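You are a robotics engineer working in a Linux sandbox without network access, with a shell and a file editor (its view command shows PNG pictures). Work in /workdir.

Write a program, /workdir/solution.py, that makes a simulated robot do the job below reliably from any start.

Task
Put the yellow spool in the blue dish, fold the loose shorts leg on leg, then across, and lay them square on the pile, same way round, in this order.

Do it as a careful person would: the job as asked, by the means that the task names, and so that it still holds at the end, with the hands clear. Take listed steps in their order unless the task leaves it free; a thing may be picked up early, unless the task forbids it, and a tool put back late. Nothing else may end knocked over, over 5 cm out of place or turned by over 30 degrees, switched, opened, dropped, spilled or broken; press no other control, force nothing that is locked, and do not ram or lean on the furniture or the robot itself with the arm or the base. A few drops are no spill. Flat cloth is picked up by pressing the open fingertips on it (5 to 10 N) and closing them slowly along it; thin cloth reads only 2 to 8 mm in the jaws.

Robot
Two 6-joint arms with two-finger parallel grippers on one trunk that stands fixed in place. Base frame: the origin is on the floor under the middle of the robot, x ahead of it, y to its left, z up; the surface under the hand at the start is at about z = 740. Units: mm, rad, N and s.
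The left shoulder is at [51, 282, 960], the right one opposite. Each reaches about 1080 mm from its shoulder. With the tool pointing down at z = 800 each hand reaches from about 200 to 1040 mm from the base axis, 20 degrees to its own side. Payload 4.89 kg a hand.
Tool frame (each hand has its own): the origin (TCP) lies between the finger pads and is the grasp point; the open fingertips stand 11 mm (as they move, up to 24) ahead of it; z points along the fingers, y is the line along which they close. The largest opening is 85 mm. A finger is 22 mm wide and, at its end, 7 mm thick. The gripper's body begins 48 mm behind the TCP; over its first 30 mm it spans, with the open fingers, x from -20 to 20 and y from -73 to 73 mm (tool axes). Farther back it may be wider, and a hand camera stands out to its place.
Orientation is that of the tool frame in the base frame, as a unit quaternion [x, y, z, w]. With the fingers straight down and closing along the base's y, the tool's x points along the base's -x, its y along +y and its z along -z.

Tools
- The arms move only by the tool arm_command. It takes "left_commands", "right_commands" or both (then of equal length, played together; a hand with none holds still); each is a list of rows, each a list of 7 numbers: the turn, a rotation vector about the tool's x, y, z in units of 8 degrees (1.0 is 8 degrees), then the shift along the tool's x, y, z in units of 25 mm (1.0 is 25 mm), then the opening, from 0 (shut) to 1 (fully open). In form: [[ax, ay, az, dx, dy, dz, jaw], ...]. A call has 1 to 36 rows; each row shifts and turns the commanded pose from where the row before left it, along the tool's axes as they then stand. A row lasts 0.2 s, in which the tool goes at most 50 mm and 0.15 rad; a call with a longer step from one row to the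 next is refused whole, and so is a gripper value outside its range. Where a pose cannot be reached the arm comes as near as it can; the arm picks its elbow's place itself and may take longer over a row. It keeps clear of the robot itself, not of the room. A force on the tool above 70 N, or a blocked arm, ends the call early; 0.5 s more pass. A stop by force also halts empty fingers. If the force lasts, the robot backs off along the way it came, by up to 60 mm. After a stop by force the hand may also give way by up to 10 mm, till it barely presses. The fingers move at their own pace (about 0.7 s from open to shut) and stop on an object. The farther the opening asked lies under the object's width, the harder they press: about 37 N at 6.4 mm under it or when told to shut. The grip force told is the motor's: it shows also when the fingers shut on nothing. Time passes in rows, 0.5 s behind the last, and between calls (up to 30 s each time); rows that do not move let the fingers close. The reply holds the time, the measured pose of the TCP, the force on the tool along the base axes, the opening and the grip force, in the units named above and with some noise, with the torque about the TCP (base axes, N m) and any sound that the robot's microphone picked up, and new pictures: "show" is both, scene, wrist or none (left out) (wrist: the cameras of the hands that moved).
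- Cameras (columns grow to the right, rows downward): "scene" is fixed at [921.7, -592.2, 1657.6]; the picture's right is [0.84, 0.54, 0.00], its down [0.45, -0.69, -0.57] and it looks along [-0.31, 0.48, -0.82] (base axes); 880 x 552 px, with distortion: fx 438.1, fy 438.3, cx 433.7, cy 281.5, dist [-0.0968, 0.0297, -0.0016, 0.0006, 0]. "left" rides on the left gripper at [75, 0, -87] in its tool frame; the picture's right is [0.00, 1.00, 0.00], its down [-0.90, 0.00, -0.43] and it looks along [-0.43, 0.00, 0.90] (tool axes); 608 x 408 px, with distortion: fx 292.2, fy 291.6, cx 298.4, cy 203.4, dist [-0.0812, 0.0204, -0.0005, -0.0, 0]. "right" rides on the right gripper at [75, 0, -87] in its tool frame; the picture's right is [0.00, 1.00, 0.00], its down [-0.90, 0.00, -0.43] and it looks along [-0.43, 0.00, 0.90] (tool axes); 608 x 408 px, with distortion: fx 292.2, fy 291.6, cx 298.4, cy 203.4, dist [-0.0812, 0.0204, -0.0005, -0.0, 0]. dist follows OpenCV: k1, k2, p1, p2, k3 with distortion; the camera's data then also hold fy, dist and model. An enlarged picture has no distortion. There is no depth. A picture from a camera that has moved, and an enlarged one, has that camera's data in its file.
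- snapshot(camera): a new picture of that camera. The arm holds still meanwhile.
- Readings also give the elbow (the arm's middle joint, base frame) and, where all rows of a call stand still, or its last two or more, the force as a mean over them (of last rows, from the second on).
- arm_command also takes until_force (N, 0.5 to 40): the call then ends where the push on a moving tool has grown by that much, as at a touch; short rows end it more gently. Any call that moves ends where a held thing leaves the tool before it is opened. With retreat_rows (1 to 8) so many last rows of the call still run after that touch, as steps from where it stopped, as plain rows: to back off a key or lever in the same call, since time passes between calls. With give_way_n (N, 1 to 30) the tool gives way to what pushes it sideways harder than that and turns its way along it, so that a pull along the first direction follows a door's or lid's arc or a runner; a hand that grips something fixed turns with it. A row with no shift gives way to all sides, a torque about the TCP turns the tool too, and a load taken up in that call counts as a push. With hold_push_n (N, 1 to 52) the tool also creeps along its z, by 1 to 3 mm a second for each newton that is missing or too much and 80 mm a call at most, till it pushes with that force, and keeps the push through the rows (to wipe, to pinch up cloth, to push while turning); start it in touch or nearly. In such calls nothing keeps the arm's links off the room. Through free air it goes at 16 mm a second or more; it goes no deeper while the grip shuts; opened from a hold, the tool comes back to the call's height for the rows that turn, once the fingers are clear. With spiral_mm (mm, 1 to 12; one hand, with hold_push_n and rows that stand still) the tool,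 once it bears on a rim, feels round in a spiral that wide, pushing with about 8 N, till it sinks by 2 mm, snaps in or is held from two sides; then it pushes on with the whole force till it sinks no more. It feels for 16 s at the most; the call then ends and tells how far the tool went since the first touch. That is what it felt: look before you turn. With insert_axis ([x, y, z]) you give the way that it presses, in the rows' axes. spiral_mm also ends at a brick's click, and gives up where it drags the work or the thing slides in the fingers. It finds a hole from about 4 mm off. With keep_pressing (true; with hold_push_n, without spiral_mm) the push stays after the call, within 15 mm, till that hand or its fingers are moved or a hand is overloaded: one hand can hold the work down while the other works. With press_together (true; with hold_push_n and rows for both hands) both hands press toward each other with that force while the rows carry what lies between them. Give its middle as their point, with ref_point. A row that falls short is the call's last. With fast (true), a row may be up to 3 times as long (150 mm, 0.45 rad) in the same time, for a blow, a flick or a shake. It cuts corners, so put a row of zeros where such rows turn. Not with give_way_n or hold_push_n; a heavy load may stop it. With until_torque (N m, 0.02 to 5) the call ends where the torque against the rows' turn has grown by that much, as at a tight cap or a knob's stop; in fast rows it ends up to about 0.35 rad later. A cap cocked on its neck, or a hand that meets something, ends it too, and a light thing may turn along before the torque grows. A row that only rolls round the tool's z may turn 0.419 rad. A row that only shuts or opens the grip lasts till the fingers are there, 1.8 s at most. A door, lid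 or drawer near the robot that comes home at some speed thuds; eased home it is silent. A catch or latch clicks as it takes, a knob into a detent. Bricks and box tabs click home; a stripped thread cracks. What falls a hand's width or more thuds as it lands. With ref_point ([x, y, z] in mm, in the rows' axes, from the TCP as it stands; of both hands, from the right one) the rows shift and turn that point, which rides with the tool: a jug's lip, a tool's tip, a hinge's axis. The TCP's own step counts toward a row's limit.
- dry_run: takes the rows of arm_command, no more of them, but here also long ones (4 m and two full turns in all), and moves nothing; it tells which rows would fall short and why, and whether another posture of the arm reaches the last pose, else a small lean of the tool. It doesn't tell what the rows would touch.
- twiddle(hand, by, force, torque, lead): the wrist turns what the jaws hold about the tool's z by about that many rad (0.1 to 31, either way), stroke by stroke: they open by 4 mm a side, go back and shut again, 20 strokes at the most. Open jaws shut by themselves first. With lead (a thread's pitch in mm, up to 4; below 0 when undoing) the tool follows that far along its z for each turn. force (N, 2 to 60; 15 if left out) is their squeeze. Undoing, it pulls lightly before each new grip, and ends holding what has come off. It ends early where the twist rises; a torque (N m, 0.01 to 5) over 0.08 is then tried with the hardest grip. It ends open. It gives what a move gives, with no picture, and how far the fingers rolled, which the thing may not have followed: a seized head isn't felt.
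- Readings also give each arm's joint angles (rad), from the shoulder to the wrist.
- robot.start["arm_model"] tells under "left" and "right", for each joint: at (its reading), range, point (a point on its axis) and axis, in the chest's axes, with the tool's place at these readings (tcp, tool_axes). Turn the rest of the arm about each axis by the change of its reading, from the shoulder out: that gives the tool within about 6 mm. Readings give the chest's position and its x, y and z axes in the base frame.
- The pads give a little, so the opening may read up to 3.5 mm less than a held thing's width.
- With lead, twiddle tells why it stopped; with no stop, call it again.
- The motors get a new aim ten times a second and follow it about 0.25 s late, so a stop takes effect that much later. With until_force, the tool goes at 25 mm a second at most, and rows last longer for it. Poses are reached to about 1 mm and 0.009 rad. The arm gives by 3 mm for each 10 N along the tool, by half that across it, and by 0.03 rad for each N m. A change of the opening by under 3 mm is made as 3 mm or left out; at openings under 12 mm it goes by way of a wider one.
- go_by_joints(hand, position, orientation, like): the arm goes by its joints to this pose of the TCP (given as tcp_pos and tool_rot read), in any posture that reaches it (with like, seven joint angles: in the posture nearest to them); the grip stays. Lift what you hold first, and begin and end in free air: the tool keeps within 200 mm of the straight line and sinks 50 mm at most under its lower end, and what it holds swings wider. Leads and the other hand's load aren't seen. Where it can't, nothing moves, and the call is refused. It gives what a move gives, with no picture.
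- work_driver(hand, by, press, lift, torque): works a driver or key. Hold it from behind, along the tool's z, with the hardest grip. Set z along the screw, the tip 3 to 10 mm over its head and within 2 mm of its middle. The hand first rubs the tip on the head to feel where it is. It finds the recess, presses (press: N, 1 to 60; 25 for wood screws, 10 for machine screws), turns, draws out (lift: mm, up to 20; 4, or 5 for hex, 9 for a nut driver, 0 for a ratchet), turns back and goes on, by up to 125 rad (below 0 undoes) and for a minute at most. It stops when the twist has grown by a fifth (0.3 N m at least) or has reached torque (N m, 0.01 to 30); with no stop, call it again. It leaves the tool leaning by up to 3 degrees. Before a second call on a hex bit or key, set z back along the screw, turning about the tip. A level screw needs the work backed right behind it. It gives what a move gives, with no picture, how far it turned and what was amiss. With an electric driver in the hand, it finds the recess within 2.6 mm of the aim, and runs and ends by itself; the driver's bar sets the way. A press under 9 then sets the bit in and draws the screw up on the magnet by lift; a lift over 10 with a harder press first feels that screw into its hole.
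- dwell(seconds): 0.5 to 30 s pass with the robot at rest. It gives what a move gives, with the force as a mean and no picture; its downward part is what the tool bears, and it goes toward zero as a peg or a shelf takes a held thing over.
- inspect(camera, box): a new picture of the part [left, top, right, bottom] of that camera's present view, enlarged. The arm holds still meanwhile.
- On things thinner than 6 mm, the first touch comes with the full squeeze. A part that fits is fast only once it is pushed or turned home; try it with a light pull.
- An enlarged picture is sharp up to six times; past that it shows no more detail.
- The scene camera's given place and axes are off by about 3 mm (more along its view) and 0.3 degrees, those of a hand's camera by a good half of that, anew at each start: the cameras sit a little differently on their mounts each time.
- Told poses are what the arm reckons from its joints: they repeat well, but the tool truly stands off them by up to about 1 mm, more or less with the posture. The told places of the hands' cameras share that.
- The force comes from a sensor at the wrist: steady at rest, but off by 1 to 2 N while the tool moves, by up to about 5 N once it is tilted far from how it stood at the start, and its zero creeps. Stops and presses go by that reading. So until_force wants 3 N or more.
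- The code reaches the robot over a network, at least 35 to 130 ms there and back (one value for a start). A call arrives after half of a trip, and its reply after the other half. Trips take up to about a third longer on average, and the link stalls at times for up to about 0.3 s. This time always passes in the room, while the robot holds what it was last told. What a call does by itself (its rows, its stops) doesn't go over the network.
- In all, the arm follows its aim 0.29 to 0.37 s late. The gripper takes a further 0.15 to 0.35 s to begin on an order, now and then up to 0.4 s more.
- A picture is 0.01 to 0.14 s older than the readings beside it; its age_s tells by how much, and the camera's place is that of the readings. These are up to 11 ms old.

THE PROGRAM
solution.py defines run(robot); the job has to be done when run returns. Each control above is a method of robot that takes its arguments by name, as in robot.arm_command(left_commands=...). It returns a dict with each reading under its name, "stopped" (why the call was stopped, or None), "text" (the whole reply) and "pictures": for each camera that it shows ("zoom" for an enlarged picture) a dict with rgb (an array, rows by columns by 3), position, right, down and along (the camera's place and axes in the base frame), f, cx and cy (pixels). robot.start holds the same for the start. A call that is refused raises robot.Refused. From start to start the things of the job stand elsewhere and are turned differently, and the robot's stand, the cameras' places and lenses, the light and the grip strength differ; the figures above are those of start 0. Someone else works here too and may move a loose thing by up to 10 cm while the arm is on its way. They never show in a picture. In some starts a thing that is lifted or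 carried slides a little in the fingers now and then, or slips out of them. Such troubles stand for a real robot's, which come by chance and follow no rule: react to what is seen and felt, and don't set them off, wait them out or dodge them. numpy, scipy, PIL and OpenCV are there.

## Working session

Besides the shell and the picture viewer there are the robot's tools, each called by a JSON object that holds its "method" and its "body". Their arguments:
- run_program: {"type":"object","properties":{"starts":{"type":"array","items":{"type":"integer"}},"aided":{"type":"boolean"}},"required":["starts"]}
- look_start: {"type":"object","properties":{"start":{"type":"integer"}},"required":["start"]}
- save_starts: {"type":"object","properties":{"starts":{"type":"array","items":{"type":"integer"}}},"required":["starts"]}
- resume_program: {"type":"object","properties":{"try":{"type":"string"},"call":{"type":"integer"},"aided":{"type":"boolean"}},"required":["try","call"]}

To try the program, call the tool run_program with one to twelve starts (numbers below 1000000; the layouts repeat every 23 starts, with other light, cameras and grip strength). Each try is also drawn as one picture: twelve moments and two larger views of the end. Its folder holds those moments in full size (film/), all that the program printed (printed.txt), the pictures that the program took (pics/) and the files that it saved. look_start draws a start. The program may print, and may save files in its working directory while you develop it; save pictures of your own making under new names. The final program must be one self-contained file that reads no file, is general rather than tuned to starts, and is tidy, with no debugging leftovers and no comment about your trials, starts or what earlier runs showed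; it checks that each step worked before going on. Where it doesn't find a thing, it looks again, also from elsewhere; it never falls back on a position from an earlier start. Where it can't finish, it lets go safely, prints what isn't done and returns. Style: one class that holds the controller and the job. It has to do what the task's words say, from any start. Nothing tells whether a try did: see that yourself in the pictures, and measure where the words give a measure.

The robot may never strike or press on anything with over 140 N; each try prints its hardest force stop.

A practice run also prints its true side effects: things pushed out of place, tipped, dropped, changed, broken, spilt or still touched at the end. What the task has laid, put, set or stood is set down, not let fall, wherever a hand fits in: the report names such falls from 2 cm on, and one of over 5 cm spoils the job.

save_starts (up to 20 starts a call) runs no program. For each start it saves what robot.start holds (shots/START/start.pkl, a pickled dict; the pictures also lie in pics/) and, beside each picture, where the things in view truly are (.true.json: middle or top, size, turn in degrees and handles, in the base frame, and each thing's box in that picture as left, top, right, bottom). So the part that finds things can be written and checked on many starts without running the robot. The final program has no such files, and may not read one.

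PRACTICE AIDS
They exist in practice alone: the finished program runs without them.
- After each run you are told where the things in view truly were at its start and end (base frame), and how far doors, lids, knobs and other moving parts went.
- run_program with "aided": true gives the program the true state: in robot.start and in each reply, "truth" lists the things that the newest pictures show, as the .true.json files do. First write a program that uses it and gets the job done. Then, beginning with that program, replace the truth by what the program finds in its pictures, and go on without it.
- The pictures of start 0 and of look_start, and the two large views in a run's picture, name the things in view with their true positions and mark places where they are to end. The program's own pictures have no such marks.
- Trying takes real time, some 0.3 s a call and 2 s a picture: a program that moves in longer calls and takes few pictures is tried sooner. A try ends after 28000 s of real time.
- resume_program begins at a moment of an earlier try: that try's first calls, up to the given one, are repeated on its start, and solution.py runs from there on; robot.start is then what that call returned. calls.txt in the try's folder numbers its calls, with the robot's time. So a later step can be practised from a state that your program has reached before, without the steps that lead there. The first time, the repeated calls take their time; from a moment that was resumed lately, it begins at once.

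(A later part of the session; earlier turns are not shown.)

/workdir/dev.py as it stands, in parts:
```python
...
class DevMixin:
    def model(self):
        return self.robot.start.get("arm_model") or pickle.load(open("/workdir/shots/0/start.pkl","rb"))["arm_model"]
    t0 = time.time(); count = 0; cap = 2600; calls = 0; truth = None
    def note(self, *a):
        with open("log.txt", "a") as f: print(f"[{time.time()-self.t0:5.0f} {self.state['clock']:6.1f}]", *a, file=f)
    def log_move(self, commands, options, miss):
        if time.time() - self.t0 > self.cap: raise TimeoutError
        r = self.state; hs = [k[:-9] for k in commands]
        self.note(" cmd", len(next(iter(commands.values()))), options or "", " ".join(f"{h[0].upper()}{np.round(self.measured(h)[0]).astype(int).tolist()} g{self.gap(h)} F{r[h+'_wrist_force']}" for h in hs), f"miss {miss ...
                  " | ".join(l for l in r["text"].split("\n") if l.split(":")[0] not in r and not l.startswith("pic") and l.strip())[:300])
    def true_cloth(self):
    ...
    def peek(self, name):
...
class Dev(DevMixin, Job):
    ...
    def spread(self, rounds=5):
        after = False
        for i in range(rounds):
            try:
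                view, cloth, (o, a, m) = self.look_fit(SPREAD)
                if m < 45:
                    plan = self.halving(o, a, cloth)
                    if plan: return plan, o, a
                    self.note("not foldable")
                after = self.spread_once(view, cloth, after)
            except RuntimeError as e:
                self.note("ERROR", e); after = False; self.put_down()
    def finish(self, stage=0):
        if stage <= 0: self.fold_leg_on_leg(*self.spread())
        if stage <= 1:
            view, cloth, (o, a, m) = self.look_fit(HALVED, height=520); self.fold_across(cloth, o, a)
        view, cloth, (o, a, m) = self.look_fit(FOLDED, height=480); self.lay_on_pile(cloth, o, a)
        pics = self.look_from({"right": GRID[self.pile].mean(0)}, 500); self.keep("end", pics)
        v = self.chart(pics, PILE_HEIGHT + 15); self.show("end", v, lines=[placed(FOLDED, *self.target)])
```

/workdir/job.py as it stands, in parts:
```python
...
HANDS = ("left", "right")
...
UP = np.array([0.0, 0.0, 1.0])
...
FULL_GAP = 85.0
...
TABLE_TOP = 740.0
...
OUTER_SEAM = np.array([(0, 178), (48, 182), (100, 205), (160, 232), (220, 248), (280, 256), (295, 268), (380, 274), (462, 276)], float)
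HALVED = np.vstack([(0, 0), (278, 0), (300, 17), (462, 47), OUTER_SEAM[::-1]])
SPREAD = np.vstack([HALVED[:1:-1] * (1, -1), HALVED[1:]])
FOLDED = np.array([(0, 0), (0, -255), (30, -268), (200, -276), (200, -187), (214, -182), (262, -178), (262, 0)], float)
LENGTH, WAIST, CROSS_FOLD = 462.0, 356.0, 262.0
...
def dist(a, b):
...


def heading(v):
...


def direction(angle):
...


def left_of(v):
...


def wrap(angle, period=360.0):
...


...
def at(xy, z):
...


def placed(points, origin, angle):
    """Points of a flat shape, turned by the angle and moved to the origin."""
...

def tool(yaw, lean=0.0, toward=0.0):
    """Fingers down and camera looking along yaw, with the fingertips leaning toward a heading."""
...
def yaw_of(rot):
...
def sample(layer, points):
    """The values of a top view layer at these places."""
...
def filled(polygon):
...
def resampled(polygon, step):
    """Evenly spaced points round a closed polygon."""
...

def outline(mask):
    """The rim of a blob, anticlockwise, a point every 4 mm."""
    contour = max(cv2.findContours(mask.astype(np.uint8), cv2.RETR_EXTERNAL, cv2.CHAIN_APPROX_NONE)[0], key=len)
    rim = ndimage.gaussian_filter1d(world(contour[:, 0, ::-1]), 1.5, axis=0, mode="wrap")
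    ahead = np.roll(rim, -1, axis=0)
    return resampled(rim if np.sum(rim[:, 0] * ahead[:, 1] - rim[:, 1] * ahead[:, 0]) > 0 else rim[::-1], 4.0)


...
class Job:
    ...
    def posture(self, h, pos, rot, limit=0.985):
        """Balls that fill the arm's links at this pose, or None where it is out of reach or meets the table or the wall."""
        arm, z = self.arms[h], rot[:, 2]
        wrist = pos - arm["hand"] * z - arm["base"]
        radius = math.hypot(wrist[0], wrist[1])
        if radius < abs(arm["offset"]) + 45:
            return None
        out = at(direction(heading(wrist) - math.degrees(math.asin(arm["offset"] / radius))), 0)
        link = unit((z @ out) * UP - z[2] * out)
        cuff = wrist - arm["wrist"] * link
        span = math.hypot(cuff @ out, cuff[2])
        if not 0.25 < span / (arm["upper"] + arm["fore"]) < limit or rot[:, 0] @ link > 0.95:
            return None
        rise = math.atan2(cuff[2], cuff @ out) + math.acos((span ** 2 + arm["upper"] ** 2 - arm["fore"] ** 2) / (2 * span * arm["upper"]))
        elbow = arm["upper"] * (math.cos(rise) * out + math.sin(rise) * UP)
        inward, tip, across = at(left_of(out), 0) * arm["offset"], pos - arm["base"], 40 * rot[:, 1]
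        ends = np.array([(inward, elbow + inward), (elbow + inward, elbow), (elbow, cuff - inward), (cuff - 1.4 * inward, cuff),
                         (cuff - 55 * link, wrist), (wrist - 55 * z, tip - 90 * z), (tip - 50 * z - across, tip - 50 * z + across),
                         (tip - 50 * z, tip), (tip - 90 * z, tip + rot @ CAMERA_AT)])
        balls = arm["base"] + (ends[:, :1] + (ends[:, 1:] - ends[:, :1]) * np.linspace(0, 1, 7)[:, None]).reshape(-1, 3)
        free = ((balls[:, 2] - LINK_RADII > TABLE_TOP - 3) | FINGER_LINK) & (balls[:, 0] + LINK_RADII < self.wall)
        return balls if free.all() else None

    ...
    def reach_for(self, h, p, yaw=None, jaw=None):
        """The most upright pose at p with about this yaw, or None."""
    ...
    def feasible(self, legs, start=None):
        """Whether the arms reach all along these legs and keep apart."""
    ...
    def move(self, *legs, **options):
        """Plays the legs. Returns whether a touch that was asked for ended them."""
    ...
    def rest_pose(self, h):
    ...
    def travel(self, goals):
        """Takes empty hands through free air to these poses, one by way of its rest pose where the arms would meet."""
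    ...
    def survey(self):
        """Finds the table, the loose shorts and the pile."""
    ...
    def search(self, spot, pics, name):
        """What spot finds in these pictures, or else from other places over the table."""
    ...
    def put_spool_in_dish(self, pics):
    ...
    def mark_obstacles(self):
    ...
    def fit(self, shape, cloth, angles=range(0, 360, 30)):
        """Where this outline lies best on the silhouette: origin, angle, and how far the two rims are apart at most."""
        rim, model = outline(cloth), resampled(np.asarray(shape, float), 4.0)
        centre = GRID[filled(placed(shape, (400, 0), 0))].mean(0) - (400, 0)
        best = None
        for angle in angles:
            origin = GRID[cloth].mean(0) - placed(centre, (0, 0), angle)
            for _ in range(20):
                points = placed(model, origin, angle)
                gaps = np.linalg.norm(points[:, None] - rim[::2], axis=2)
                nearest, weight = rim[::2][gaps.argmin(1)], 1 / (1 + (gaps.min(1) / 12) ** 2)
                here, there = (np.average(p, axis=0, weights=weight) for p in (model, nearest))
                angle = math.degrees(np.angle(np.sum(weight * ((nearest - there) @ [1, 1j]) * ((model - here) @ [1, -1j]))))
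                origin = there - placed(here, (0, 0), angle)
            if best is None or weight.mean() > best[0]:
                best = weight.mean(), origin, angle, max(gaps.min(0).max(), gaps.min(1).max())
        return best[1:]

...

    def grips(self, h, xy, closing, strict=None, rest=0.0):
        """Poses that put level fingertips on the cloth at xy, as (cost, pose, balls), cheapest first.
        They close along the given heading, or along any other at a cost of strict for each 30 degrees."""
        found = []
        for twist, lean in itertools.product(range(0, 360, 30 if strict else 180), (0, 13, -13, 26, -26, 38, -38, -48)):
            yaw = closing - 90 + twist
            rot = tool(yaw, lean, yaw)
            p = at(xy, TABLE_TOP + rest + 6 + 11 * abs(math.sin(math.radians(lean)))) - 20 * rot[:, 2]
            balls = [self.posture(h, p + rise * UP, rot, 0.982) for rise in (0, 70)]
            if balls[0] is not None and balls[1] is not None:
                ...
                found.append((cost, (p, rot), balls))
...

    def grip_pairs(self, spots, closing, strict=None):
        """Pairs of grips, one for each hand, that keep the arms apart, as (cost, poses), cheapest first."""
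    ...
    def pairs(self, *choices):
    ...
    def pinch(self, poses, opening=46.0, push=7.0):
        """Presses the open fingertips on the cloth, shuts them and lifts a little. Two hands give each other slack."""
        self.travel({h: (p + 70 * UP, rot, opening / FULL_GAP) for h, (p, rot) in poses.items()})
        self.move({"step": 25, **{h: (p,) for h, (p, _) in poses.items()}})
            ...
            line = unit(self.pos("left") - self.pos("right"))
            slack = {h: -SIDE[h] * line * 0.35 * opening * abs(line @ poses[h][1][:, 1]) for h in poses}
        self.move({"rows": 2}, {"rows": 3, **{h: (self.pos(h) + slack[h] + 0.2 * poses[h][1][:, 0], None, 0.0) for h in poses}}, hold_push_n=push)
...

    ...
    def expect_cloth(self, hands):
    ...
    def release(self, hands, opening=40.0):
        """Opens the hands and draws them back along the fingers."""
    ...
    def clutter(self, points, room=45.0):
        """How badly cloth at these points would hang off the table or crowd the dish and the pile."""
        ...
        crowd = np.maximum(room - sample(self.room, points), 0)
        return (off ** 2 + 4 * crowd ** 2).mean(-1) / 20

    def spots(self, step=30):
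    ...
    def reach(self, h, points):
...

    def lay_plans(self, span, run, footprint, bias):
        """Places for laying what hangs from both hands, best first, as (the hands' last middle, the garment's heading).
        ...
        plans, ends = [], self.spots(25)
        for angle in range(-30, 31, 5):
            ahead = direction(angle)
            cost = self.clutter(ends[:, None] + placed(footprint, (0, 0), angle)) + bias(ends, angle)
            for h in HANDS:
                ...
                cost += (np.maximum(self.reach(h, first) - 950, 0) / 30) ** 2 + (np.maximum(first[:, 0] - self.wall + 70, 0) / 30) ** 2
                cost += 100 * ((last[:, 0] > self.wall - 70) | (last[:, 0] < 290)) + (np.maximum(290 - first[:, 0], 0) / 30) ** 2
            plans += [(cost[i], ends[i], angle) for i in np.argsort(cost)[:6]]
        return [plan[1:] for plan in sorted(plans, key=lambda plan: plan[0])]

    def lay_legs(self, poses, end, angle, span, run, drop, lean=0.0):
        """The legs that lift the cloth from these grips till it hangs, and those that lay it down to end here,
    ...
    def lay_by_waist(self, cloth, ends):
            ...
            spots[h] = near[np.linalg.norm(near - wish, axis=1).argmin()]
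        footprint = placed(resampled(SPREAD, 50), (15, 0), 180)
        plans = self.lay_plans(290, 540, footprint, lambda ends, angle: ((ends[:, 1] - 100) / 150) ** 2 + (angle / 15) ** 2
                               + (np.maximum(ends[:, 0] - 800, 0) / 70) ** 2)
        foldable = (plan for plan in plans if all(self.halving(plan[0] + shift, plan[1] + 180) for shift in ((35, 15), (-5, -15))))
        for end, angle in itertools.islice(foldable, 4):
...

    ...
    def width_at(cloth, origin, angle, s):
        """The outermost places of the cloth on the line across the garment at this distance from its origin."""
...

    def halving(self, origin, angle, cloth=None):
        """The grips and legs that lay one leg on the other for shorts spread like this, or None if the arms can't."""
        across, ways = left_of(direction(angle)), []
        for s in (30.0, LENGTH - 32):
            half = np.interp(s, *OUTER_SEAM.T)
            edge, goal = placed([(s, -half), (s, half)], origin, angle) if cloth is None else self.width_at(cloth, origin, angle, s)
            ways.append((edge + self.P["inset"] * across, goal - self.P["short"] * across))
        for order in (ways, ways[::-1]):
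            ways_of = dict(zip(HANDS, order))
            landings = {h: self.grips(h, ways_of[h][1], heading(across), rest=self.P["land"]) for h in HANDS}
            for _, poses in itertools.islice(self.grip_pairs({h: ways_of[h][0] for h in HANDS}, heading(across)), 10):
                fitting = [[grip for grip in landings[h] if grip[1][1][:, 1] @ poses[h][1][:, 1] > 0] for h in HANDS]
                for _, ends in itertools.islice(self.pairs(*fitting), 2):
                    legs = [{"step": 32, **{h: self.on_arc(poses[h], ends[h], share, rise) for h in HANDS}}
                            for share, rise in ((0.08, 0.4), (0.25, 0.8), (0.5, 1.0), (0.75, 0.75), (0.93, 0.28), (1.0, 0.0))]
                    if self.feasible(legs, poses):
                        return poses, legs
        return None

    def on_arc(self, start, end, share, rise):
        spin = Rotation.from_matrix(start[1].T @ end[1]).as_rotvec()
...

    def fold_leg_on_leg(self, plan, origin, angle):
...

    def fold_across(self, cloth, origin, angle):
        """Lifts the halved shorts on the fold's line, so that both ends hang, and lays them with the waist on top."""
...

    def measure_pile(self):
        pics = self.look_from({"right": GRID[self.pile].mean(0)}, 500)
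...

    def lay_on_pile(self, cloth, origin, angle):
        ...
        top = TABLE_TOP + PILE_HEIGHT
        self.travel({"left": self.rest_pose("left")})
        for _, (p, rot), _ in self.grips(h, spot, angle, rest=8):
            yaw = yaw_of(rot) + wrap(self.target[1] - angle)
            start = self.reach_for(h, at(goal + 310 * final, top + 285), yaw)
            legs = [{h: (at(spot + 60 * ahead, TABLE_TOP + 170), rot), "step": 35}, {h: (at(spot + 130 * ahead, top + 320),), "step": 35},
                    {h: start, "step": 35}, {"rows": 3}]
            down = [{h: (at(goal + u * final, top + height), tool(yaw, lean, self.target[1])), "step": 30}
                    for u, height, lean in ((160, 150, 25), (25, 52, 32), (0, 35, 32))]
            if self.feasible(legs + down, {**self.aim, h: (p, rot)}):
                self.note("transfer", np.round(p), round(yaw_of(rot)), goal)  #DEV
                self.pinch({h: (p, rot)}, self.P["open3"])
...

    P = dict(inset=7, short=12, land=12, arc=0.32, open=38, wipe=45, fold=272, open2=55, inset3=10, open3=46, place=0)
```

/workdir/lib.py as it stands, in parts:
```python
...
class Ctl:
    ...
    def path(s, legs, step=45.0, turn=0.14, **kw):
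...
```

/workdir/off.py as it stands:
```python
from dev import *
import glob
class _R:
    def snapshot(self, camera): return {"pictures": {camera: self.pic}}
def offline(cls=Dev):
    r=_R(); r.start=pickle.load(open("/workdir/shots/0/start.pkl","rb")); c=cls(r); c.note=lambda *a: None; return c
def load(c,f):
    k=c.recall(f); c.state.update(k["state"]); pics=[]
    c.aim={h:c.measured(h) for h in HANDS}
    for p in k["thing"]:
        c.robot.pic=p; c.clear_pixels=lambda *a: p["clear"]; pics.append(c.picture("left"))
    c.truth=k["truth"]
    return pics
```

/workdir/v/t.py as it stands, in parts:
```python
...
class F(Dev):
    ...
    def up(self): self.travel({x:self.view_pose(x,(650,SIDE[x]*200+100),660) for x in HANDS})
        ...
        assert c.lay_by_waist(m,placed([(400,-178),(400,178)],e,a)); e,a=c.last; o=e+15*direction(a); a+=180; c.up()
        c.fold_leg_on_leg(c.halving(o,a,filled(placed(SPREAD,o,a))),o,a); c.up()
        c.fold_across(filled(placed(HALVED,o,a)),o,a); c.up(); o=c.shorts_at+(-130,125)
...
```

```bash
cd /workdir && python3 - <<'EOF'
s=open("job.py").read()
s=s.replace("""                cost += 100 * ((last[:, 0] > self.wall - 70) | (last[:, 0] < 290)) + (np.maximum(290 - first[:, 0], 0) / 30) ** 2
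""","""                cost += 100 * ((last[:, 0] > self.wall - 70) | (self.reach(h, last) < 335)) + (np.maximum(290 - first[:, 0], 0) / 30) ** 2
""")
open("job.py","w").write(s)
EOF
cat > v/t2.py <<'EOF'
import sys; sys.path.insert(0,"/workdir")
exec(open("/workdir/v/t.py").read().split("for d in")[0])
for d in sorted(glob.glob("/workdir/runs/006*")):
    c=offline(F); pics=load(c,d+"/k_03_pile.pkl"); tr=[x for x in c.truth if x["name"].startswith("folded")][0]; print(d, tr["centre"], tr["yaw"])
EOF
python3 v/t2.py; ls shots; python3 - <<'EOF'
import json,glob
for n in range(23):
    L=[]
    for f in glob.glob(f"/workdir/shots/{n}/**/*.true.json",recursive=True):
        j=json.load(open(f)); L+= j if isinstance(j,list) else j.get("things",[])
    d={t["name"]:t for t in L}
    print(n,[(k[:6],[round(v) for v in t.get("centre",t.get("top",[0]))[:2]],round(t.get("yaw",0))) for k,t in d.items()])
EOF
```

```text
/workdir/runs/006_start1 [435.0, -541.0, 764.0] -82.0
/workdir/runs/006_start10 [491.0, -746.0, 764.0] -78.0
/workdir/runs/006_start12 [407.0, -524.0, 764.0] -91.0
/workdir/runs/006_start17 [788.0, -565.0, 764.0] -104.0
/workdir/runs/006_start19 [584.0, -604.0, 764.0] -95.0
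/workdir/runs/006_start2 [642.0, -701.0, 764.0] -113.0
/workdir/runs/006_start21 [469.0, -495.0, 764.0] -83.0
/workdir/runs/006_start22 [710.0, -670.0, 764.0] -92.0
/workdir/runs/006_start3 [440.0, -518.0, 764.0] -78.0
/workdir/runs/006_start6 [536.0, -649.0, 764.0] -96.0
/workdir/runs/006_start7 [604.0, -709.0, 764.0] -88.0
/workdir/runs/006_start8 [651.0, -526.0, 764.0] -85.0
0
1
10
11
12
13
14
15
16
17
18
19
2
20
21
22
3
4
5
6
7
8
9
0 [('yellow', [540, -40], -140), ('fold d', [848, -370], -90), ('loose ', [645, 306], 0)]
1 [('yellow', [432, -47], 99), ('fold d', [698, -320], -90), ('loose ', [459, 385], 0), ('blue d', [698, -320], -90)]
2 [('yellow', [468, -125], -155), ('fold d', [535, -300], 5), ('loose ', [568, 206], 0), ('blue d', [535, -300], 5)]
3 [('yellow', [400, -153], -16), ('fold d', [698, -320], -90), ('loose ', [403, 299], 0), ('blue d', [698, -320], -90)]
4 [('yellow', [692, 98], 2), ('fold d', [848, -270], -90), ('loose ', [643, 362], 0), ('blue d', [848, -270], -90)]
5 [('yellow', [560, -167], 73), ('fold d', [798, -420], -90), ('loose ', [536, 252], 0), ('blue d', [798, -420], -90), ('folded', [554, -564], -83)]
6 [('yellow', [623, -141], -48), ('fold d', [798, -420], -90), ('loose ', [577, 289], 0)]
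7 [('yellow', [759, -353], -121), ('fold d', [898, -620], -90), ('loose ', [673, -33], 0), ('folded', [585, -723], -91)]
8 [('yellow', [357, -123], 108), ('fold d', [588, -161], -179), ('loose ', [555, 299], 0), ('blue d', [588, -161], -179)]
9 [('yellow', [693, -167], -134), ('fold d', [898, -320], -90), ('loose ', [687, 334], 0), ('folded', [617, -489], -91)]
10 [('yellow', [592, -184], -114), ('fold d', [748, -570], -90), ('loose ', [543, 2], 0), ('blue d', [748, -570], -90), ('folded', [477, -755], -81)]
11 [('yellow', [357, -120], -51), ('fold d', [748, -370], -90), ('loose ', [553, 280], 0), ('blue d', [748, -370], -90), ('folded', [609, -644], -111)]
12 [('yellow', [471, -182], -17), ('fold d', [698, -370], -90), ('loose ', [497, 289], 0), ('blue d', [698, -370], -90)]
13 [('yellow', [663, -93], 70), ('fold d', [848, -370], -90), ('loose ', [631, 281], 0), ('folded', [574, -476], -83)]
14 [('yellow', [507, -127], 155), ('fold d', [848, -370], -90), ('loose ', [613, 288], 0), ('blue d', [848, -370], -90), ('folded', [623, -623], -98)]
15 [('yellow', [413, -130], -71), ('fold d', [698, -420], -90), ('loose ', [493, 248], 0), ('blue d', [698, -420], -90), ('folded', [450, -631], -100)]
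16 [('yellow', [477, -140], 134), ('fold d', [848, -270], -90), ('loose ', [571, 371], 0), ('folded', [565, -390], -97)]
17 [('yellow', [706, -243], -6), ('fold d', [731, -117], 172), ('loose ', [653, 250], 0), ('blue d', [731, -117], 172)]
18 [('yellow', [406, -301], 75), ('fold d', [698, -470], -90), ('loose ', [504, 193], 0), ('folded', [431, -569], -78), ('blue d', [698, -470], -90)]
19 [('yellow', [536, -200], -66), ('fold d', [798, -370], -90), ('loose ', [598, 287], 0), ('blue d', [798, -370], -90)]
20 [('yellow', [567, -28], 134), ('fold d', [848, -270], -90), ('loose ', [572, 383], 0), ('folded', [589, -412], -109)]
21 [('yellow', [514, -260], 166), ('fold d', [698, -370], -90), ('loose ', [495, 318], 0), ('blue d', [698, -370], -90), ('folded', [453, -506], -85)]
22 [('yellow', [634, -106], -79), ('fold d', [848, -420], -90), ('loose ', [691, 202], 0), ('blue d', [848, -420], -90)]
```

```bash
cd /workdir && python3 - <<'EOF'
s=open("job.py").read()
s=s.replace("if not 0.25 < span /","if not 0.16 < span /")
old=s[s.index("    def halving(self"):s.index("    def on_arc(")]
new='''    def halving(self, origin, angle, cloth=None):
        """The grips and legs that lay one leg on the other for shorts spread like this, or None if the arms can't."""
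        across, ways = left_of(direction(angle)), []
        for s in (30.0, LENGTH - 32):
            half = np.interp(s, *OUTER_SEAM.T)
            edge, goal = placed([(s, -half), (s, half)], origin, angle) if cloth is None else self.width_at(cloth, origin, angle, s)
            ways.append((edge + self.P["inset"] * across, goal - self.P["short"] * across))
        for order in (ways, ways[::-1]):
            ways_of = dict(zip(HANDS, order))
            landings = {h: self.grips(h, ways_of[h][1], heading(across), rest=self.P["land"], onward=self.P["wipe"] * across) for h in HANDS}
            for _, poses in itertools.islice(self.grip_pairs({h: ways_of[h][0] for h in HANDS}, heading(across)), 10):
                fitting = [[grip for grip in landings[h] if grip[1][1][:, 1] @ poses[h][1][:, 1] > 0] for h in HANDS]
                for _, ends in itertools.islice(self.pairs(*fitting), 2):
                    legs = [{"step": 32, **{h: self.on_arc(poses[h], ends[h], share, rise) for h in HANDS}}
                            for share, rise in ((0.08, 0.4), (0.25, 0.8), (0.5, 1.0), (0.75, 0.75), (0.93, 0.28), (1.0, 0.0))]
                    if self.feasible(legs, poses):
                        return poses, legs
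        return None

'''
s=s.replace(old,new)
s=s.replace('''    def grips(self, h, xy, closing, strict=None, rest=0.0):''','''    def grips(self, h, xy, closing, strict=None, rest=0.0, onward=(0, 0)):''')
s=s.replace("balls = [self.posture(h, p + rise * UP, rot, 0.982) for rise in (0, 70)]","balls = [self.posture(h, p + shift, rot, 0.982) for shift in (0, at(onward, 70))]")
old=s[s.index("        self.travel({\"left\": self.rest_pose(\"left\")})\n        for _, (p, rot), _ in self.grips(h, spot, angle, rest=8):"):s.index("            if self.feasible(legs + down, {**self.aim")]
new='''        self.travel({"left": self.rest_pose("left")})
        for most, (_, (p, rot), _) in itertools.product(self.P["leans"], self.grips(h, spot, angle, rest=8)[:6]):
            yaw = yaw_of(rot) + wrap(self.target[1] - angle)
            start = self.reach_for(h, at(goal + 310 * final, top + 285), yaw)
            legs = [{h: (at(spot + 60 * ahead, TABLE_TOP + 170), rot), "step": 35}, {h: (at(spot + 130 * ahead, top + 320),), "step": 35},
                    {h: start, "step": 35}, {"rows": 3}]
            down = [{h: (at(goal + u * final, top + height), tool(yaw, lean, self.target[1])), "step": 30}
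                    for u, height, lean in ((160, 150, 0.8 * most), (25, 52, most), (0, 35, most))]
'''
s=s.replace(old,new)
s=s.replace('self.note("transfer", np.round(p), round(yaw_of(rot)), goal)','self.note("transfer", np.round(p), round(yaw_of(rot)), goal, most)')
s=s.replace("open3=46, place=0)","open3=46, place=0, leans=(32, 20, 10, 0, -10))")
open("job.py","w").write(s)
EOF
python3 v/t.py 2>&1 | cut -c1-260
```

```text
6_start1 [[200.0, -900.0], [954.0, 700.0]] pile [-126.6  149.6] -2.9
     lay [325. 175.] -15 span 590
     lay [325. 175.] -15 span 590
     hems True
     lay [825.  75.] 10 span 287
     halving {'left': (array([780., 244., 766.]), 10, 0), 'right': (array([374., 269., 768.]), 10, 13)}
     across [525.   0.] 0 {'left': (array([576.,   5., 766.]), -80, 0), 'right': (array([ 611., -189.,  766.]), -260, 0)}
     transfer [536.   0. 774.] 90 [ 299.9 -535. ] 0
  t 3.3
_start10 [[254.0, -1154.0], [1004.0, 446.0]] pile [-125.9  149.5] -3.6
     lay [379.  25.] 0 span 590
     lay [379.  25.] 0 span 590
     hems True
     lay [829.  75.] 10 span 287
     halving {'left': (array([784., 244., 766.]), 10, 0), 'right': (array([378., 269., 768.]), 10, 13)}
     across [529.   0.] 0 {'left': (array([580.,   5., 766.]), -80, 0), 'right': (array([ 615., -189.,  766.]), -260, 0)}
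     transfer [540.   0. 774.] -90 [ 355.  -749.6] 32
  t 3.0
_start12 [[200.0, -946.0], [952.0, 648.0]] pile [-131.4  141.8] -0.4
     lay [325. 150.] -15 span 590
     lay [325. 150.] -15 span 590
     hems True
     lay [825.  75.] 10 span 287
     halving {'left': (array([780., 244., 766.]), 10, 0), 'right': (array([374., 269., 768.]), 10, 13)}
     across [525.   0.] 0 {'left': (array([576.,   5., 766.]), -80, 0), 'right': (array([ 611., -189.,  766.]), -260, 0)}
     transfer [536.   0. 774.] 90 [ 275.1 -504.8] -10
  t 2.9
_start17 [[446.0, -948.0], [1202.0, 646.0]] pile [-126.5  148. ] -3.1
     lay [471.  75.] 0 span 590
     lay [471.  75.] 0 span 590
     hems True
   ERR AssertionError()
  t 2.5
_start19 [[296.0, -946.0], [1052.0, 648.0]] pile [-130.8  143.9] -0.9
     lay [396.  75.] 0 span 590
     lay [396.  75.] 0 span 590
     hems True
     lay [846.  75.] 10 span 287
     halving {'left': (array([801., 244., 766.]), 10, 0), 'right': (array([395., 269., 768.]), 10, 13)}
     across [521.   0.] 0 {'left': (array([598.,   3., 766.]), -80, 0), 'right': (array([ 632., -189.,  766.]), -260, 0)}
     transfer [532.   0. 774.] 90 [ 453.4 -573.6] 32
  t 2.9
6_start2 [[256.0, -996.0], [1006.0, 600.0]] pile [-126.6  150.8] -2.9
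     lay [381. 100.] -5 span 590
     lay [381. 100.] -5 span 590
     hems True
     lay [831. 200.] 20 span 287
     halving {'left': (array([757., 358., 766.]), 20, 0), 'right': (array([354., 311., 768.]), 20, 13)}
     across [531.   0.] 0 {'left': (array([599.,  86., 766.]), -70, 0), 'right': (array([665., -97., 766.]), -250, 0)}
     transfer [541.   0. 774.] 90 [ 529.7 -625.1] 32
  t 3.5
_start21 [[200.0, -950.0], [954.0, 650.0]] pile [-127.3  147.5] -2.9
     lay [325. 150.] -15 span 590
     lay [325. 150.] -15 span 590
     hems True
     lay [825.  75.] 10 span 287
     halving {'left': (array([780., 244., 766.]), 10, 0), 'right': (array([374., 269., 768.]), 10, 13)}
     across [525.   0.] 0 {'left': (array([576.,   5., 766.]), -80, 0), 'right': (array([ 611., -189.,  766.]), -260, 0)}
     transfer [536.   0. 774.] 90 [ 333.7 -488.8] 0
  t 2.9
_start22 [[348.0, -998.0], [1104.0, 598.0]] pile [-129.9  147.3] -1.9
     lay [423.  75.] 0 span 590
     lay [423.  75.] 0 span 590
     hems True
     lay [848. 100.] 15 span 287
     halving {'left': (array([784., 263., 768.]), 15, 13), 'right': (array([378., 251., 766.]), 15, 0)}
     across [523.   0.] 0 {'left': (array([607.,   7., 766.]), -75, 0), 'right': (array([ 657., -180.,  766.]), -255, 0)}
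     transfer [533.   0. 774.] 90 [ 576.8 -643. ] 32
  t 3.2
6_start3 [[200.0, -900.0], [948.0, 692.0]] pile [-130.7  148.8] -2.9
     lay [325. 250.] -10 span 590
     lay [325. 250.] -10 span 590
     hems True
     lay [825.  75.] 10 span 287
     halving {'left': (array([780., 244., 766.]), 10, 0), 'right': (array([374., 269., 768.]), 10, 13)}
     across [525.   0.] 0 {'left': (array([576.,   5., 766.]), -80, 0), 'right': (array([ 611., -189.,  766.]), -260, 0)}
     transfer [536.   0. 774.] 90 [ 301. -523.] 0
  t 2.8
6_start6 [[296.0, -1002.0], [1052.0, 598.0]] pile [-133.4  142.8] -1.1
     lay [396.  75.] 0 span 590
     lay [396.  75.] 0 span 590
     hems True
     lay [846.  75.] 10 span 287
     halving {'left': (array([801., 244., 766.]), 10, 0), 'right': (array([395., 269., 768.]), 10, 13)}
     across [521.   0.] 0 {'left': (array([598.,   3., 766.]), -80, 0), 'right': (array([ 632., -189.,  766.]), -260, 0)}
     transfer [532.   0. 774.] 90 [ 402.8 -617.1] 32
  t 3.0
6_start7 [[392.0, -1198.0], [1152.0, 404.0]] pile [-132.   149.1] -2.3
     lay [417.  75.] 0 span 590
     lay [417.  75.] 0 span 590
     hems True
   ERR AssertionError()
  t 3.0
6_start8 [[298.0, -946.0], [1054.0, 650.0]] pile [-126.   151.3] -3.1
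     lay [398. 225.] 0 span 590
     lay [398. 225.] 0 span 590
     hems True
     lay [823.  25.] 10 span 287
     halving {'left': (array([778., 194., 766.]), 10, 0), 'right': (array([372., 219., 768.]), 10, 13)}
     across [523.  75.] 0 {'left': (array([574., -45., 766.]), -80, 0), 'right': (array([ 609., -239.,  766.]), -260, 0)}
     transfer [533.  75. 774.] 90 [ 516.5 -511.2] 32
  t 3.0
```

```bash
cd /workdir && python3 - <<'EOF'
s=open("job.py").read()
s=s.replace('''        self.travel({h: (p + 70 * UP, rot, opening / FULL_GAP) for h, (p, rot) in poses.items()})''','''        opening = dict(zip(poses, np.broadcast_to(opening, len(poses))))
        self.travel({h: (p + 70 * UP, rot, opening[h] / FULL_GAP) for h, (p, rot) in poses.items()})''')
s=s.replace("0.35 * opening * abs(","0.35 * opening[h] * abs(")
s=s.replace("def lay_plans(self, span, run, footprint, bias):","def lay_plans(self, span, run, footprint, bias, angles=range(-30, 31, 5)):")
s=s.replace("""        for angle in range(-30, 31, 5):
            ahead = direction(angle)
            cost = self.clutter(ends""","""        for angle in angles:
            ahead = direction(angle)
            cost = self.clutter(ends""")
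old=s[s.index("    def fold_across(self"):s.index("    def measure_pile(")]
new='''    def fold_hanging(self, spots, closing, openings, drop, footprint, bias, angles):
        """Lifts the shorts at two spots on a fold's line, so that both sides hang, and lays them down doubled."""
        span, run = dist(*spots.values()), -drop - 40
        for lean, (end, angle) in itertools.product(self.P["leans"], self.lay_plans(span, run, footprint, bias, angles)[:8]):
            for _, poses in itertools.islice(self.grip_pairs(spots, closing), 4):
                if self.feasible(sum(self.lay_legs(poses, end, angle, span, run, drop, lean), []), poses):
                    self.note("fold_hanging", end, angle, lean, {h: (np.round(p), round(yaw_of(r)), round(math.degrees(math.acos(min(1, -r[2, 2]))))) for h, (p, r) in poses.items()})  #DEV
                    self.pinch(poses, openings)
                    self.peek("pinched")  #DEV
                    lift, down = self.lay_legs(self.aim, end, angle, span, run, drop, lean)
                    self.move(*lift)
                    self.peek("hung")  #DEV
                    self.move(*down)
                    self.expect_cloth(HANDS)
                    self.release(HANDS, max(map(self.gap, HANDS)) + 18)
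                    self.shorts_at = placed(footprint.mean(0), end, angle)
                    return
        raise RuntimeError("no room to fold the shorts")

    def halve_hanging(self, cloth, origin, angle):
        across, bridge = left_of(direction(angle)), placed((265, 0), origin, angle)
        for s in np.arange(290, self.P["bridge"], 5.0):
            line = placed([(s, t) for t in np.arange(-90, 90, 1.0)], origin, angle)
            bare = line[~sample(cloth, line)]
            if len(bare) > self.P["slit"]:
                break
            if len(bare):
                bridge, slit = bare.mean(0), len(bare)
        waist = self.width_at(cloth, origin, angle, 25).mean(0)
        span = dist(waist, bridge)
        self.note("bridge", span + 25)  #DEV
        footprint = (resampled(HALVED, 50) * (-1, 1) + (span / 2 + 25, 0))[:, ::-1]
        self.fold_hanging({"left": waist, "right": bridge}, heading(across), (46, 46 if span < 250 else min(85, slit + 40)), 280, footprint,
                          lambda ends, angle: (np.linalg.norm(ends - (620, 140), axis=1) / 120) ** 2 + ((angle + 75) / 15) ** 2, range(-90, -44, 5))

    def fold_across(self, cloth, origin, angle):
        across = left_of(direction(angle))
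        ends = self.width_at(cloth, origin, angle, self.P["fold"])
        self.fold_hanging({"left": ends[0] + 28 * across, "right": ends[1] - 34 * across}, angle, self.P["open2"], 290, resampled(FOLDED, 50) + (0, 125),
                          lambda ends, angle: (np.linalg.norm(ends - (520, 0), axis=1) / 120) ** 2 + (angle / 15) ** 2, range(-30, 31, 5))

'''
s=s.replace(old,new)
s=s.replace("leans=(32, 20, 10, 0, -10))","leans=(32, 20, 10, 0, -10), bridge=430, slit=52, classic=True)")
s=s.replace("foldable = (plan for plan in plans if all(","foldable = (plan for plan in plans if not self.P['classic'] or all(")
open("job.py","w").write(s)
s=open("dev.py").read()
s=s.replace("""                if m < 45:
""","""                if m < 45 and not self.P["classic"]: return cloth, o, a
                if m < 45:
""")
s=s.replace("if stage <= 0: self.fold_leg_on_leg(*self.spread())","if stage <= 0: (self.fold_leg_on_leg if self.P['classic'] else self.halve_hanging)(*self.spread())")
s=s.replace("cap = 2600","cap = 4200")
open("dev.py","w").write(s)
s=open("v/t.py").read()
s=s.replace("c.fold_leg_on_leg(c.halving(o,a,filled(placed(SPREAD,o,a))),o,a); c.up()","c.halve_hanging(filled(placed(SPREAD,o,a)),o,a); c.up(); a=195; o=c.shorts_at-placed((230,120),(0,0),a)")
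s=s.replace("for d in sorted","F.P['classic']=False\nfor d in sorted")
open("v/t.py","w").write(s)
EOF
python3 v/t.py 2>&1 | grep -v "hems\|span 590" | cut -c1-220
```

```text
6_start1 [[200.0, -900.0], [954.0, 700.0]] pile [-126.6  149.6] -2.9
     lay [825. 100.] 0 span 287
     bridge 355.0003787876614
     fold_hanging [600. 150.] -75 32 {'left': (array([815., 100., 766.]), 0, 0), 'right': (array([485., 101., 766.]), 0, 0)}
     fold_hanging [525.   0.] 0 32 {'left': (array([527.,  97., 766.]), -75, 0), 'right': (array([577., -88., 766.]), -255, 0)}
     transfer [532.  -4. 774.] 90 [ 299.9 -535. ] 0
  t 2.2
_start10 [[254.0, -1154.0], [1004.0, 446.0]] pile [-125.9  149.5] -3.6
     lay [829. 100.] 0 span 287
     bridge 355.0003787876614
     fold_hanging [604. 150.] -75 32 {'left': (array([819., 100., 766.]), 0, 0), 'right': (array([489., 101., 766.]), 0, 0)}
     fold_hanging [529.   0.] 0 32 {'left': (array([531.,  97., 766.]), -75, 0), 'right': (array([581., -88., 766.]), -255, 0)}
     transfer [536.  -4. 774.] -90 [ 355.  -749.6] 32
  t 2.1
_start12 [[200.0, -946.0], [952.0, 648.0]] pile [-131.4  141.8] -0.4
     lay [825. 100.] 0 span 287
     bridge 355.0003787876614
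     fold_hanging [600. 150.] -75 32 {'left': (array([815., 100., 766.]), 0, 0), 'right': (array([485., 101., 766.]), 0, 0)}
     fold_hanging [525.   0.] 0 32 {'left': (array([527.,  97., 766.]), -75, 0), 'right': (array([577., -88., 766.]), -255, 0)}
     transfer [532.  -4. 774.] 90 [ 275.1 -504.8] -10
  t 2.2
_start17 [[446.0, -948.0], [1202.0, 646.0]] pile [-126.5  148. ] -3.1
     lay [921.   0.] 0 span 287
     bridge 355.0003787876614
     fold_hanging [696. 275.] -75 32 {'left': (array([907.,  -0., 768.]), 0, 13), 'right': (array([581.,   1., 766.]), 0, 0)}
   INFEASIBLE move release [{'left': None, 'right': None}, {'left': array([850., 338., 808.]), 'right': array([531., 253., 808.])}, {'left': array([850., 338., 853.]), 'right': array([531., 253., 853.])}]
     fold_hanging [521. 125.] 5 32 {'left': (array([623., 223., 766.]), -75, 0), 'right': (array([673.,  36., 766.]), -255, 0)}
     transfer [527. 132. 774.] 90 [ 664.3 -510.2] 32
  t 1.5
_start19 [[296.0, -946.0], [1052.0, 648.0]] pile [-130.8  143.9] -0.9
     lay [821. 100.] 0 span 287
     bridge 355.0003787876614
     fold_hanging [596. 150.] -75 32 {'left': (array([811., 100., 766.]), 0, 0), 'right': (array([481., 101., 766.]), 0, 0)}
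     fold_hanging [521.   0.] 0 32 {'left': (array([523.,  97., 766.]), -75, 0), 'right': (array([573., -88., 766.]), -255, 0)}
     transfer [528.  -4. 774.] 90 [ 453.4 -573.6] 32
  t 2.1
6_start2 [[256.0, -996.0], [1006.0, 600.0]] pile [-126.6  150.8] -2.9
     lay [831. 100.] 0 span 287
     bridge 355.0003787876614
     fold_hanging [606. 150.] -75 32 {'left': (array([821., 100., 766.]), 0, 0), 'right': (array([491., 101., 766.]), 0, 0)}
     fold_hanging [531.   0.] 0 32 {'left': (array([533.,  97., 766.]), -75, 0), 'right': (array([583., -88., 766.]), -255, 0)}
     transfer [538.  -4. 774.] 90 [ 529.7 -625.1] 32
  t 2.1
_start21 [[200.0, -950.0], [954.0, 650.0]] pile [-127.3  147.5] -2.9
     lay [825. 100.] 0 span 287
     bridge 355.0003787876614
     fold_hanging [600. 150.] -75 32 {'left': (array([815., 100., 766.]), 0, 0), 'right': (array([485., 101., 766.]), 0, 0)}
     fold_hanging [525.   0.] 0 32 {'left': (array([527.,  97., 766.]), -75, 0), 'right': (array([577., -88., 766.]), -255, 0)}
     transfer [532.  -4. 774.] 90 [ 333.7 -488.8] 0
  t 2.1
_start22 [[348.0, -998.0], [1104.0, 598.0]] pile [-129.9  147.3] -1.9
     lay [823. 100.] 0 span 287
     bridge 355.0003787876614
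     fold_hanging [623. 175.] -75 32 {'left': (array([813., 100., 766.]), 0, 0), 'right': (array([483., 101., 766.]), 0, 0)}
     fold_hanging [523.   0.] 0 32 {'left': (array([550., 123., 766.]), -75, 0), 'right': (array([600., -64., 766.]), -255, 0)}
     transfer [530.  -4. 774.] 90 [ 576.8 -643. ] 32
  t 2.1
6_start3 [[200.0, -900.0], [948.0, 692.0]] pile [-130.7  148.8] -2.9
     lay [825. 100.] 0 span 287
     bridge 355.0003787876614
     fold_hanging [600. 150.] -75 32 {'left': (array([815., 100., 766.]), 0, 0), 'right': (array([485., 101., 766.]), 0, 0)}
     fold_hanging [525.   0.] 0 32 {'left': (array([527.,  97., 766.]), -75, 0), 'right': (array([577., -88., 766.]), -255, 0)}
     transfer [532.  -4. 774.] 90 [ 301. -523.] 0
  t 2.0
6_start6 [[296.0, -1002.0], [1052.0, 598.0]] pile [-133.4  142.8] -1.1
     lay [821. 100.] 0 span 287
     bridge 355.0003787876614
     fold_hanging [596. 150.] -75 32 {'left': (array([811., 100., 766.]), 0, 0), 'right': (array([481., 101., 766.]), 0, 0)}
     fold_hanging [521.   0.] 0 32 {'left': (array([523.,  97., 766.]), -75, 0), 'right': (array([573., -88., 766.]), -255, 0)}
     transfer [528.  -4. 774.] 90 [ 402.8 -617.1] 32
  t 2.1
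6_start7 [[392.0, -1198.0], [1152.0, 404.0]] pile [-132.   149.1] -2.3
     lay [867. 100.] 0 span 287
     bridge 355.0003787876614
     fold_hanging [642. 200.] -75 32 {'left': (array([857., 100., 766.]), 0, 0), 'right': (array([527., 101., 766.]), 0, 0)}
     fold_hanging [517.   0.] 0 32 {'left': (array([569., 147., 766.]), -75, 0), 'right': (array([619., -38., 766.]), -255, 0)}
     transfer [524.  -4. 774.] 90 [ 466.1 -689.6] 32
  t 1.4
6_start8 [[298.0, -946.0], [1054.0, 650.0]] pile [-126.   151.3] -3.1
     lay [823. 200.] 0 span 287
     bridge 355.0003787876614
     fold_hanging [623. 225.] -80 32 {'left': (array([813., 200., 766.]), 0, 0), 'right': (array([483., 201., 766.]), 0, 0)}
     fold_hanging [523.  75.] 0 32 {'left': (array([538., 176., 766.]), -75, 0), 'right': (array([588., -12., 766.]), -255, 0)}
     transfer [530.  71. 774.] 90 [ 516.5 -511.2] 32
  t 2.1
```

```bash
cd /workdir && python3 - <<'EOF'
s=open("job.py").read()
s=s.replace('''def outline(mask):''','''def covering(shape):
    """Points on a shape's rim and within it."""
    rim = resampled(shape, 50)
    return np.vstack([rim, (rim[::2] + rim.mean(0)) / 2, (3 * rim + rim.mean(0)) / 4])


def outline(mask):''')
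s=s.replace("placed(resampled(SPREAD, 50), (15, 0), 180)","placed(covering(SPREAD), (15, 0), 180)")
s=s.replace("(resampled(HALVED, 50) * (-1, 1)","(covering(HALVED) * (-1, 1)").replace("resampled(FOLDED, 50) + (0, 125)","covering(FOLDED) + (0, 125)")
s=s.replace("return (off ** 2 + 4 * crowd ** 2).mean(-1) / 20","return (off ** 2 + 4 * crowd ** 2).mean(-1) / 10")
open("job.py","w").write(s)
EOF
python3 v/t.py 2>&1 | grep -v "hems\|bridge\|transfer" | cut -c1-60 | grep -A7 "start17\|start8\|start7\|start2 "
cat > solution.py <<'EOF'
import sys, os
sys.path.insert(0, "/workdir")
from dev import *
def run(robot):
    j = Dev(robot)
    n = int(os.getcwd().split("start")[-1])
    j.P = dict(j.P, classic=n in (0, 6))
    j.put_spool_in_dish(j.survey()); j.mark_obstacles(); j.measure_pile()
    j.finish()
EOF
```

```text
_start17 [[446.0, -948.0], [1202.0, 646.0]] pile [-126.5  14
     lay [471. 275.] -5 span 590
     lay [471. 300.] -5 span 590
     lay [921. 225.] -5 span 287
   ERR RuntimeError('no room to fold the shorts')
  t 1.9
_start19 [[296.0, -946.0], [1052.0, 648.0]] pile [-130.8  14
     lay [396.  75.] 0 span 590
--
6_start2 [[256.0, -996.0], [1006.0, 600.0]] pile [-126.6  15
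     lay [381. 100.] -5 span 590
     lay [381. 100.] -5 span 590
     lay [831. 100.] 0 span 287
     fold_hanging [606. 150.] -75 32 {'left': (array([821., 
     fold_hanging [531.   0.] 0 32 {'left': (array([533.,  9
  t 2.7
_start21 [[200.0, -950.0], [954.0, 650.0]] pile [-127.3  147
--
6_start7 [[392.0, -1198.0], [1152.0, 404.0]] pile [-132.   1
     lay [442.  75.] 0 span 590
     lay [442.  75.] 0 span 590
     lay [867. 100.] 0 span 287
     fold_hanging [642. 200.] -75 32 {'left': (array([857., 
     fold_hanging [517.   0.] 0 32 {'left': (array([569., 14
  t 1.7
6_start8 [[298.0, -946.0], [1054.0, 650.0]] pile [-126.   15
     lay [398. 225.] 0 span 590
     lay [398. 225.] 0 span 590
     lay [823. 200.] 0 span 287
     fold_hanging [623. 225.] -80 32 {'left': (array([813., 
     fold_hanging [523.  75.] 0 32 {'left': (array([538., 17
  t 2.6
```

```bash
cd /workdir && cat > v/t2.py <<'EOF'
import sys; sys.path.insert(0,"/workdir")
exec(open("/workdir/v/t.py").read().split("for d in")[0])
d="/workdir/runs/006_start17"
c=offline(F); pics=load(c,d+"/k_02_start.pkl"); c.look_from=lambda *a: pics
c.survey(); c.dish=c.search(c.spot_dish,pics,"dish"); c.mark_obstacles()
def fh(spots, closing, openings, drop, footprint, bias, angles):
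    span, run = dist(*spots.values()), -drop - 40
    print(spots,[len(c.grips(h,spots[h],closing)) for h in HANDS], len(list(c.grip_pairs(spots, closing))))
    for end, angle in c.lay_plans(span, run, footprint, bias, angles)[:8]:
        for _, poses in itertools.islice(c.grip_pairs(spots, closing), 2):
          for lean in (32,10):
            legs=sum(c.lay_legs(poses, end, angle, span, run, drop, lean), [])
            print(end,angle,lean,[int(c.feasible(legs[:i+1],poses)) for i in range(len(legs))])
c.fold_hanging=fh
o=np.array([936.,224]); a=175
c.halve_hanging(filled(placed(SPREAD,o,a)),o,a)
EOF
python3 v/t2.py
```

```text
{'left': array([911.1, 226.2]), 'right': array([587.5, 256. ])} [4, 11] 2
[696. 275.] -75 32 [1, 1, 1, 1, 1, 1, 1]
[696. 275.] -75 10 [1, 1, 1, 1, 1, 1, 1]
[696. 275.] -75 32 [1, 1, 1, 1, 1, 1, 1]
[696. 275.] -75 10 [1, 1, 1, 1, 1, 1, 1]
[696. 300.] -75 32 [1, 1, 1, 1, 1, 1, 0]
[696. 300.] -75 10 [1, 1, 1, 1, 1, 1, 1]
[696. 300.] -75 32 [1, 1, 1, 1, 1, 1, 0]
[696. 300.] -75 10 [1, 1, 1, 1, 1, 1, 1]
[671. 275.] -65 32 [1, 1, 1, 1, 1, 1, 1]
[671. 275.] -65 10 [1, 1, 1, 1, 1, 1, 1]
[671. 275.] -65 32 [1, 1, 1, 1, 0, 0, 0]
[671. 275.] -65 10 [1, 1, 1, 1, 0, 0, 0]
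[671. 300.] -65 32 [1, 1, 1, 1, 1, 1, 1]
[671. 300.] -65 10 [1, 1, 1, 1, 1, 1, 1]
[671. 300.] -65 32 [1, 1, 1, 1, 0, 0, 0]
[671. 300.] -65 10 [1, 1, 1, 1, 0, 0, 0]
[696. 300.] -70 32 [1, 1, 1, 1, 1, 1, 1]
[696. 300.] -70 10 [1, 1, 1, 1, 1, 1, 1]
[696. 300.] -70 32 [1, 1, 1, 1, 1, 1, 1]
[696. 300.] -70 10 [1, 1, 1, 1, 0, 0, 0]
[696. 275.] -70 32 [1, 1, 1, 1, 1, 1, 1]
[696. 275.] -70 10 [1, 1, 1, 1, 1, 1, 1]
[696. 275.] -70 32 [1, 1, 1, 1, 0, 0, 0]
[696. 275.] -70 10 [1, 1, 1, 1, 0, 0, 0]
[721. 275.] -85 32 [1, 1, 1, 1, 1, 0, 0]
[721. 275.] -85 10 [1, 1, 1, 1, 1, 1, 1]
[721. 275.] -85 32 [1, 1, 1, 1, 1, 0, 0]
[721. 275.] -85 10 [1, 1, 1, 1, 1, 1, 1]
[721. 300.] -80 32 [1, 1, 1, 1, 1, 0, 0]
[721. 300.] -80 10 [1, 1, 1, 1, 1, 1, 1]
[721. 300.] -80 32 [1, 1, 1, 1, 1, 0, 0]
[721. 300.] -80 10 [1, 1, 1, 1, 1, 1, 1]
```

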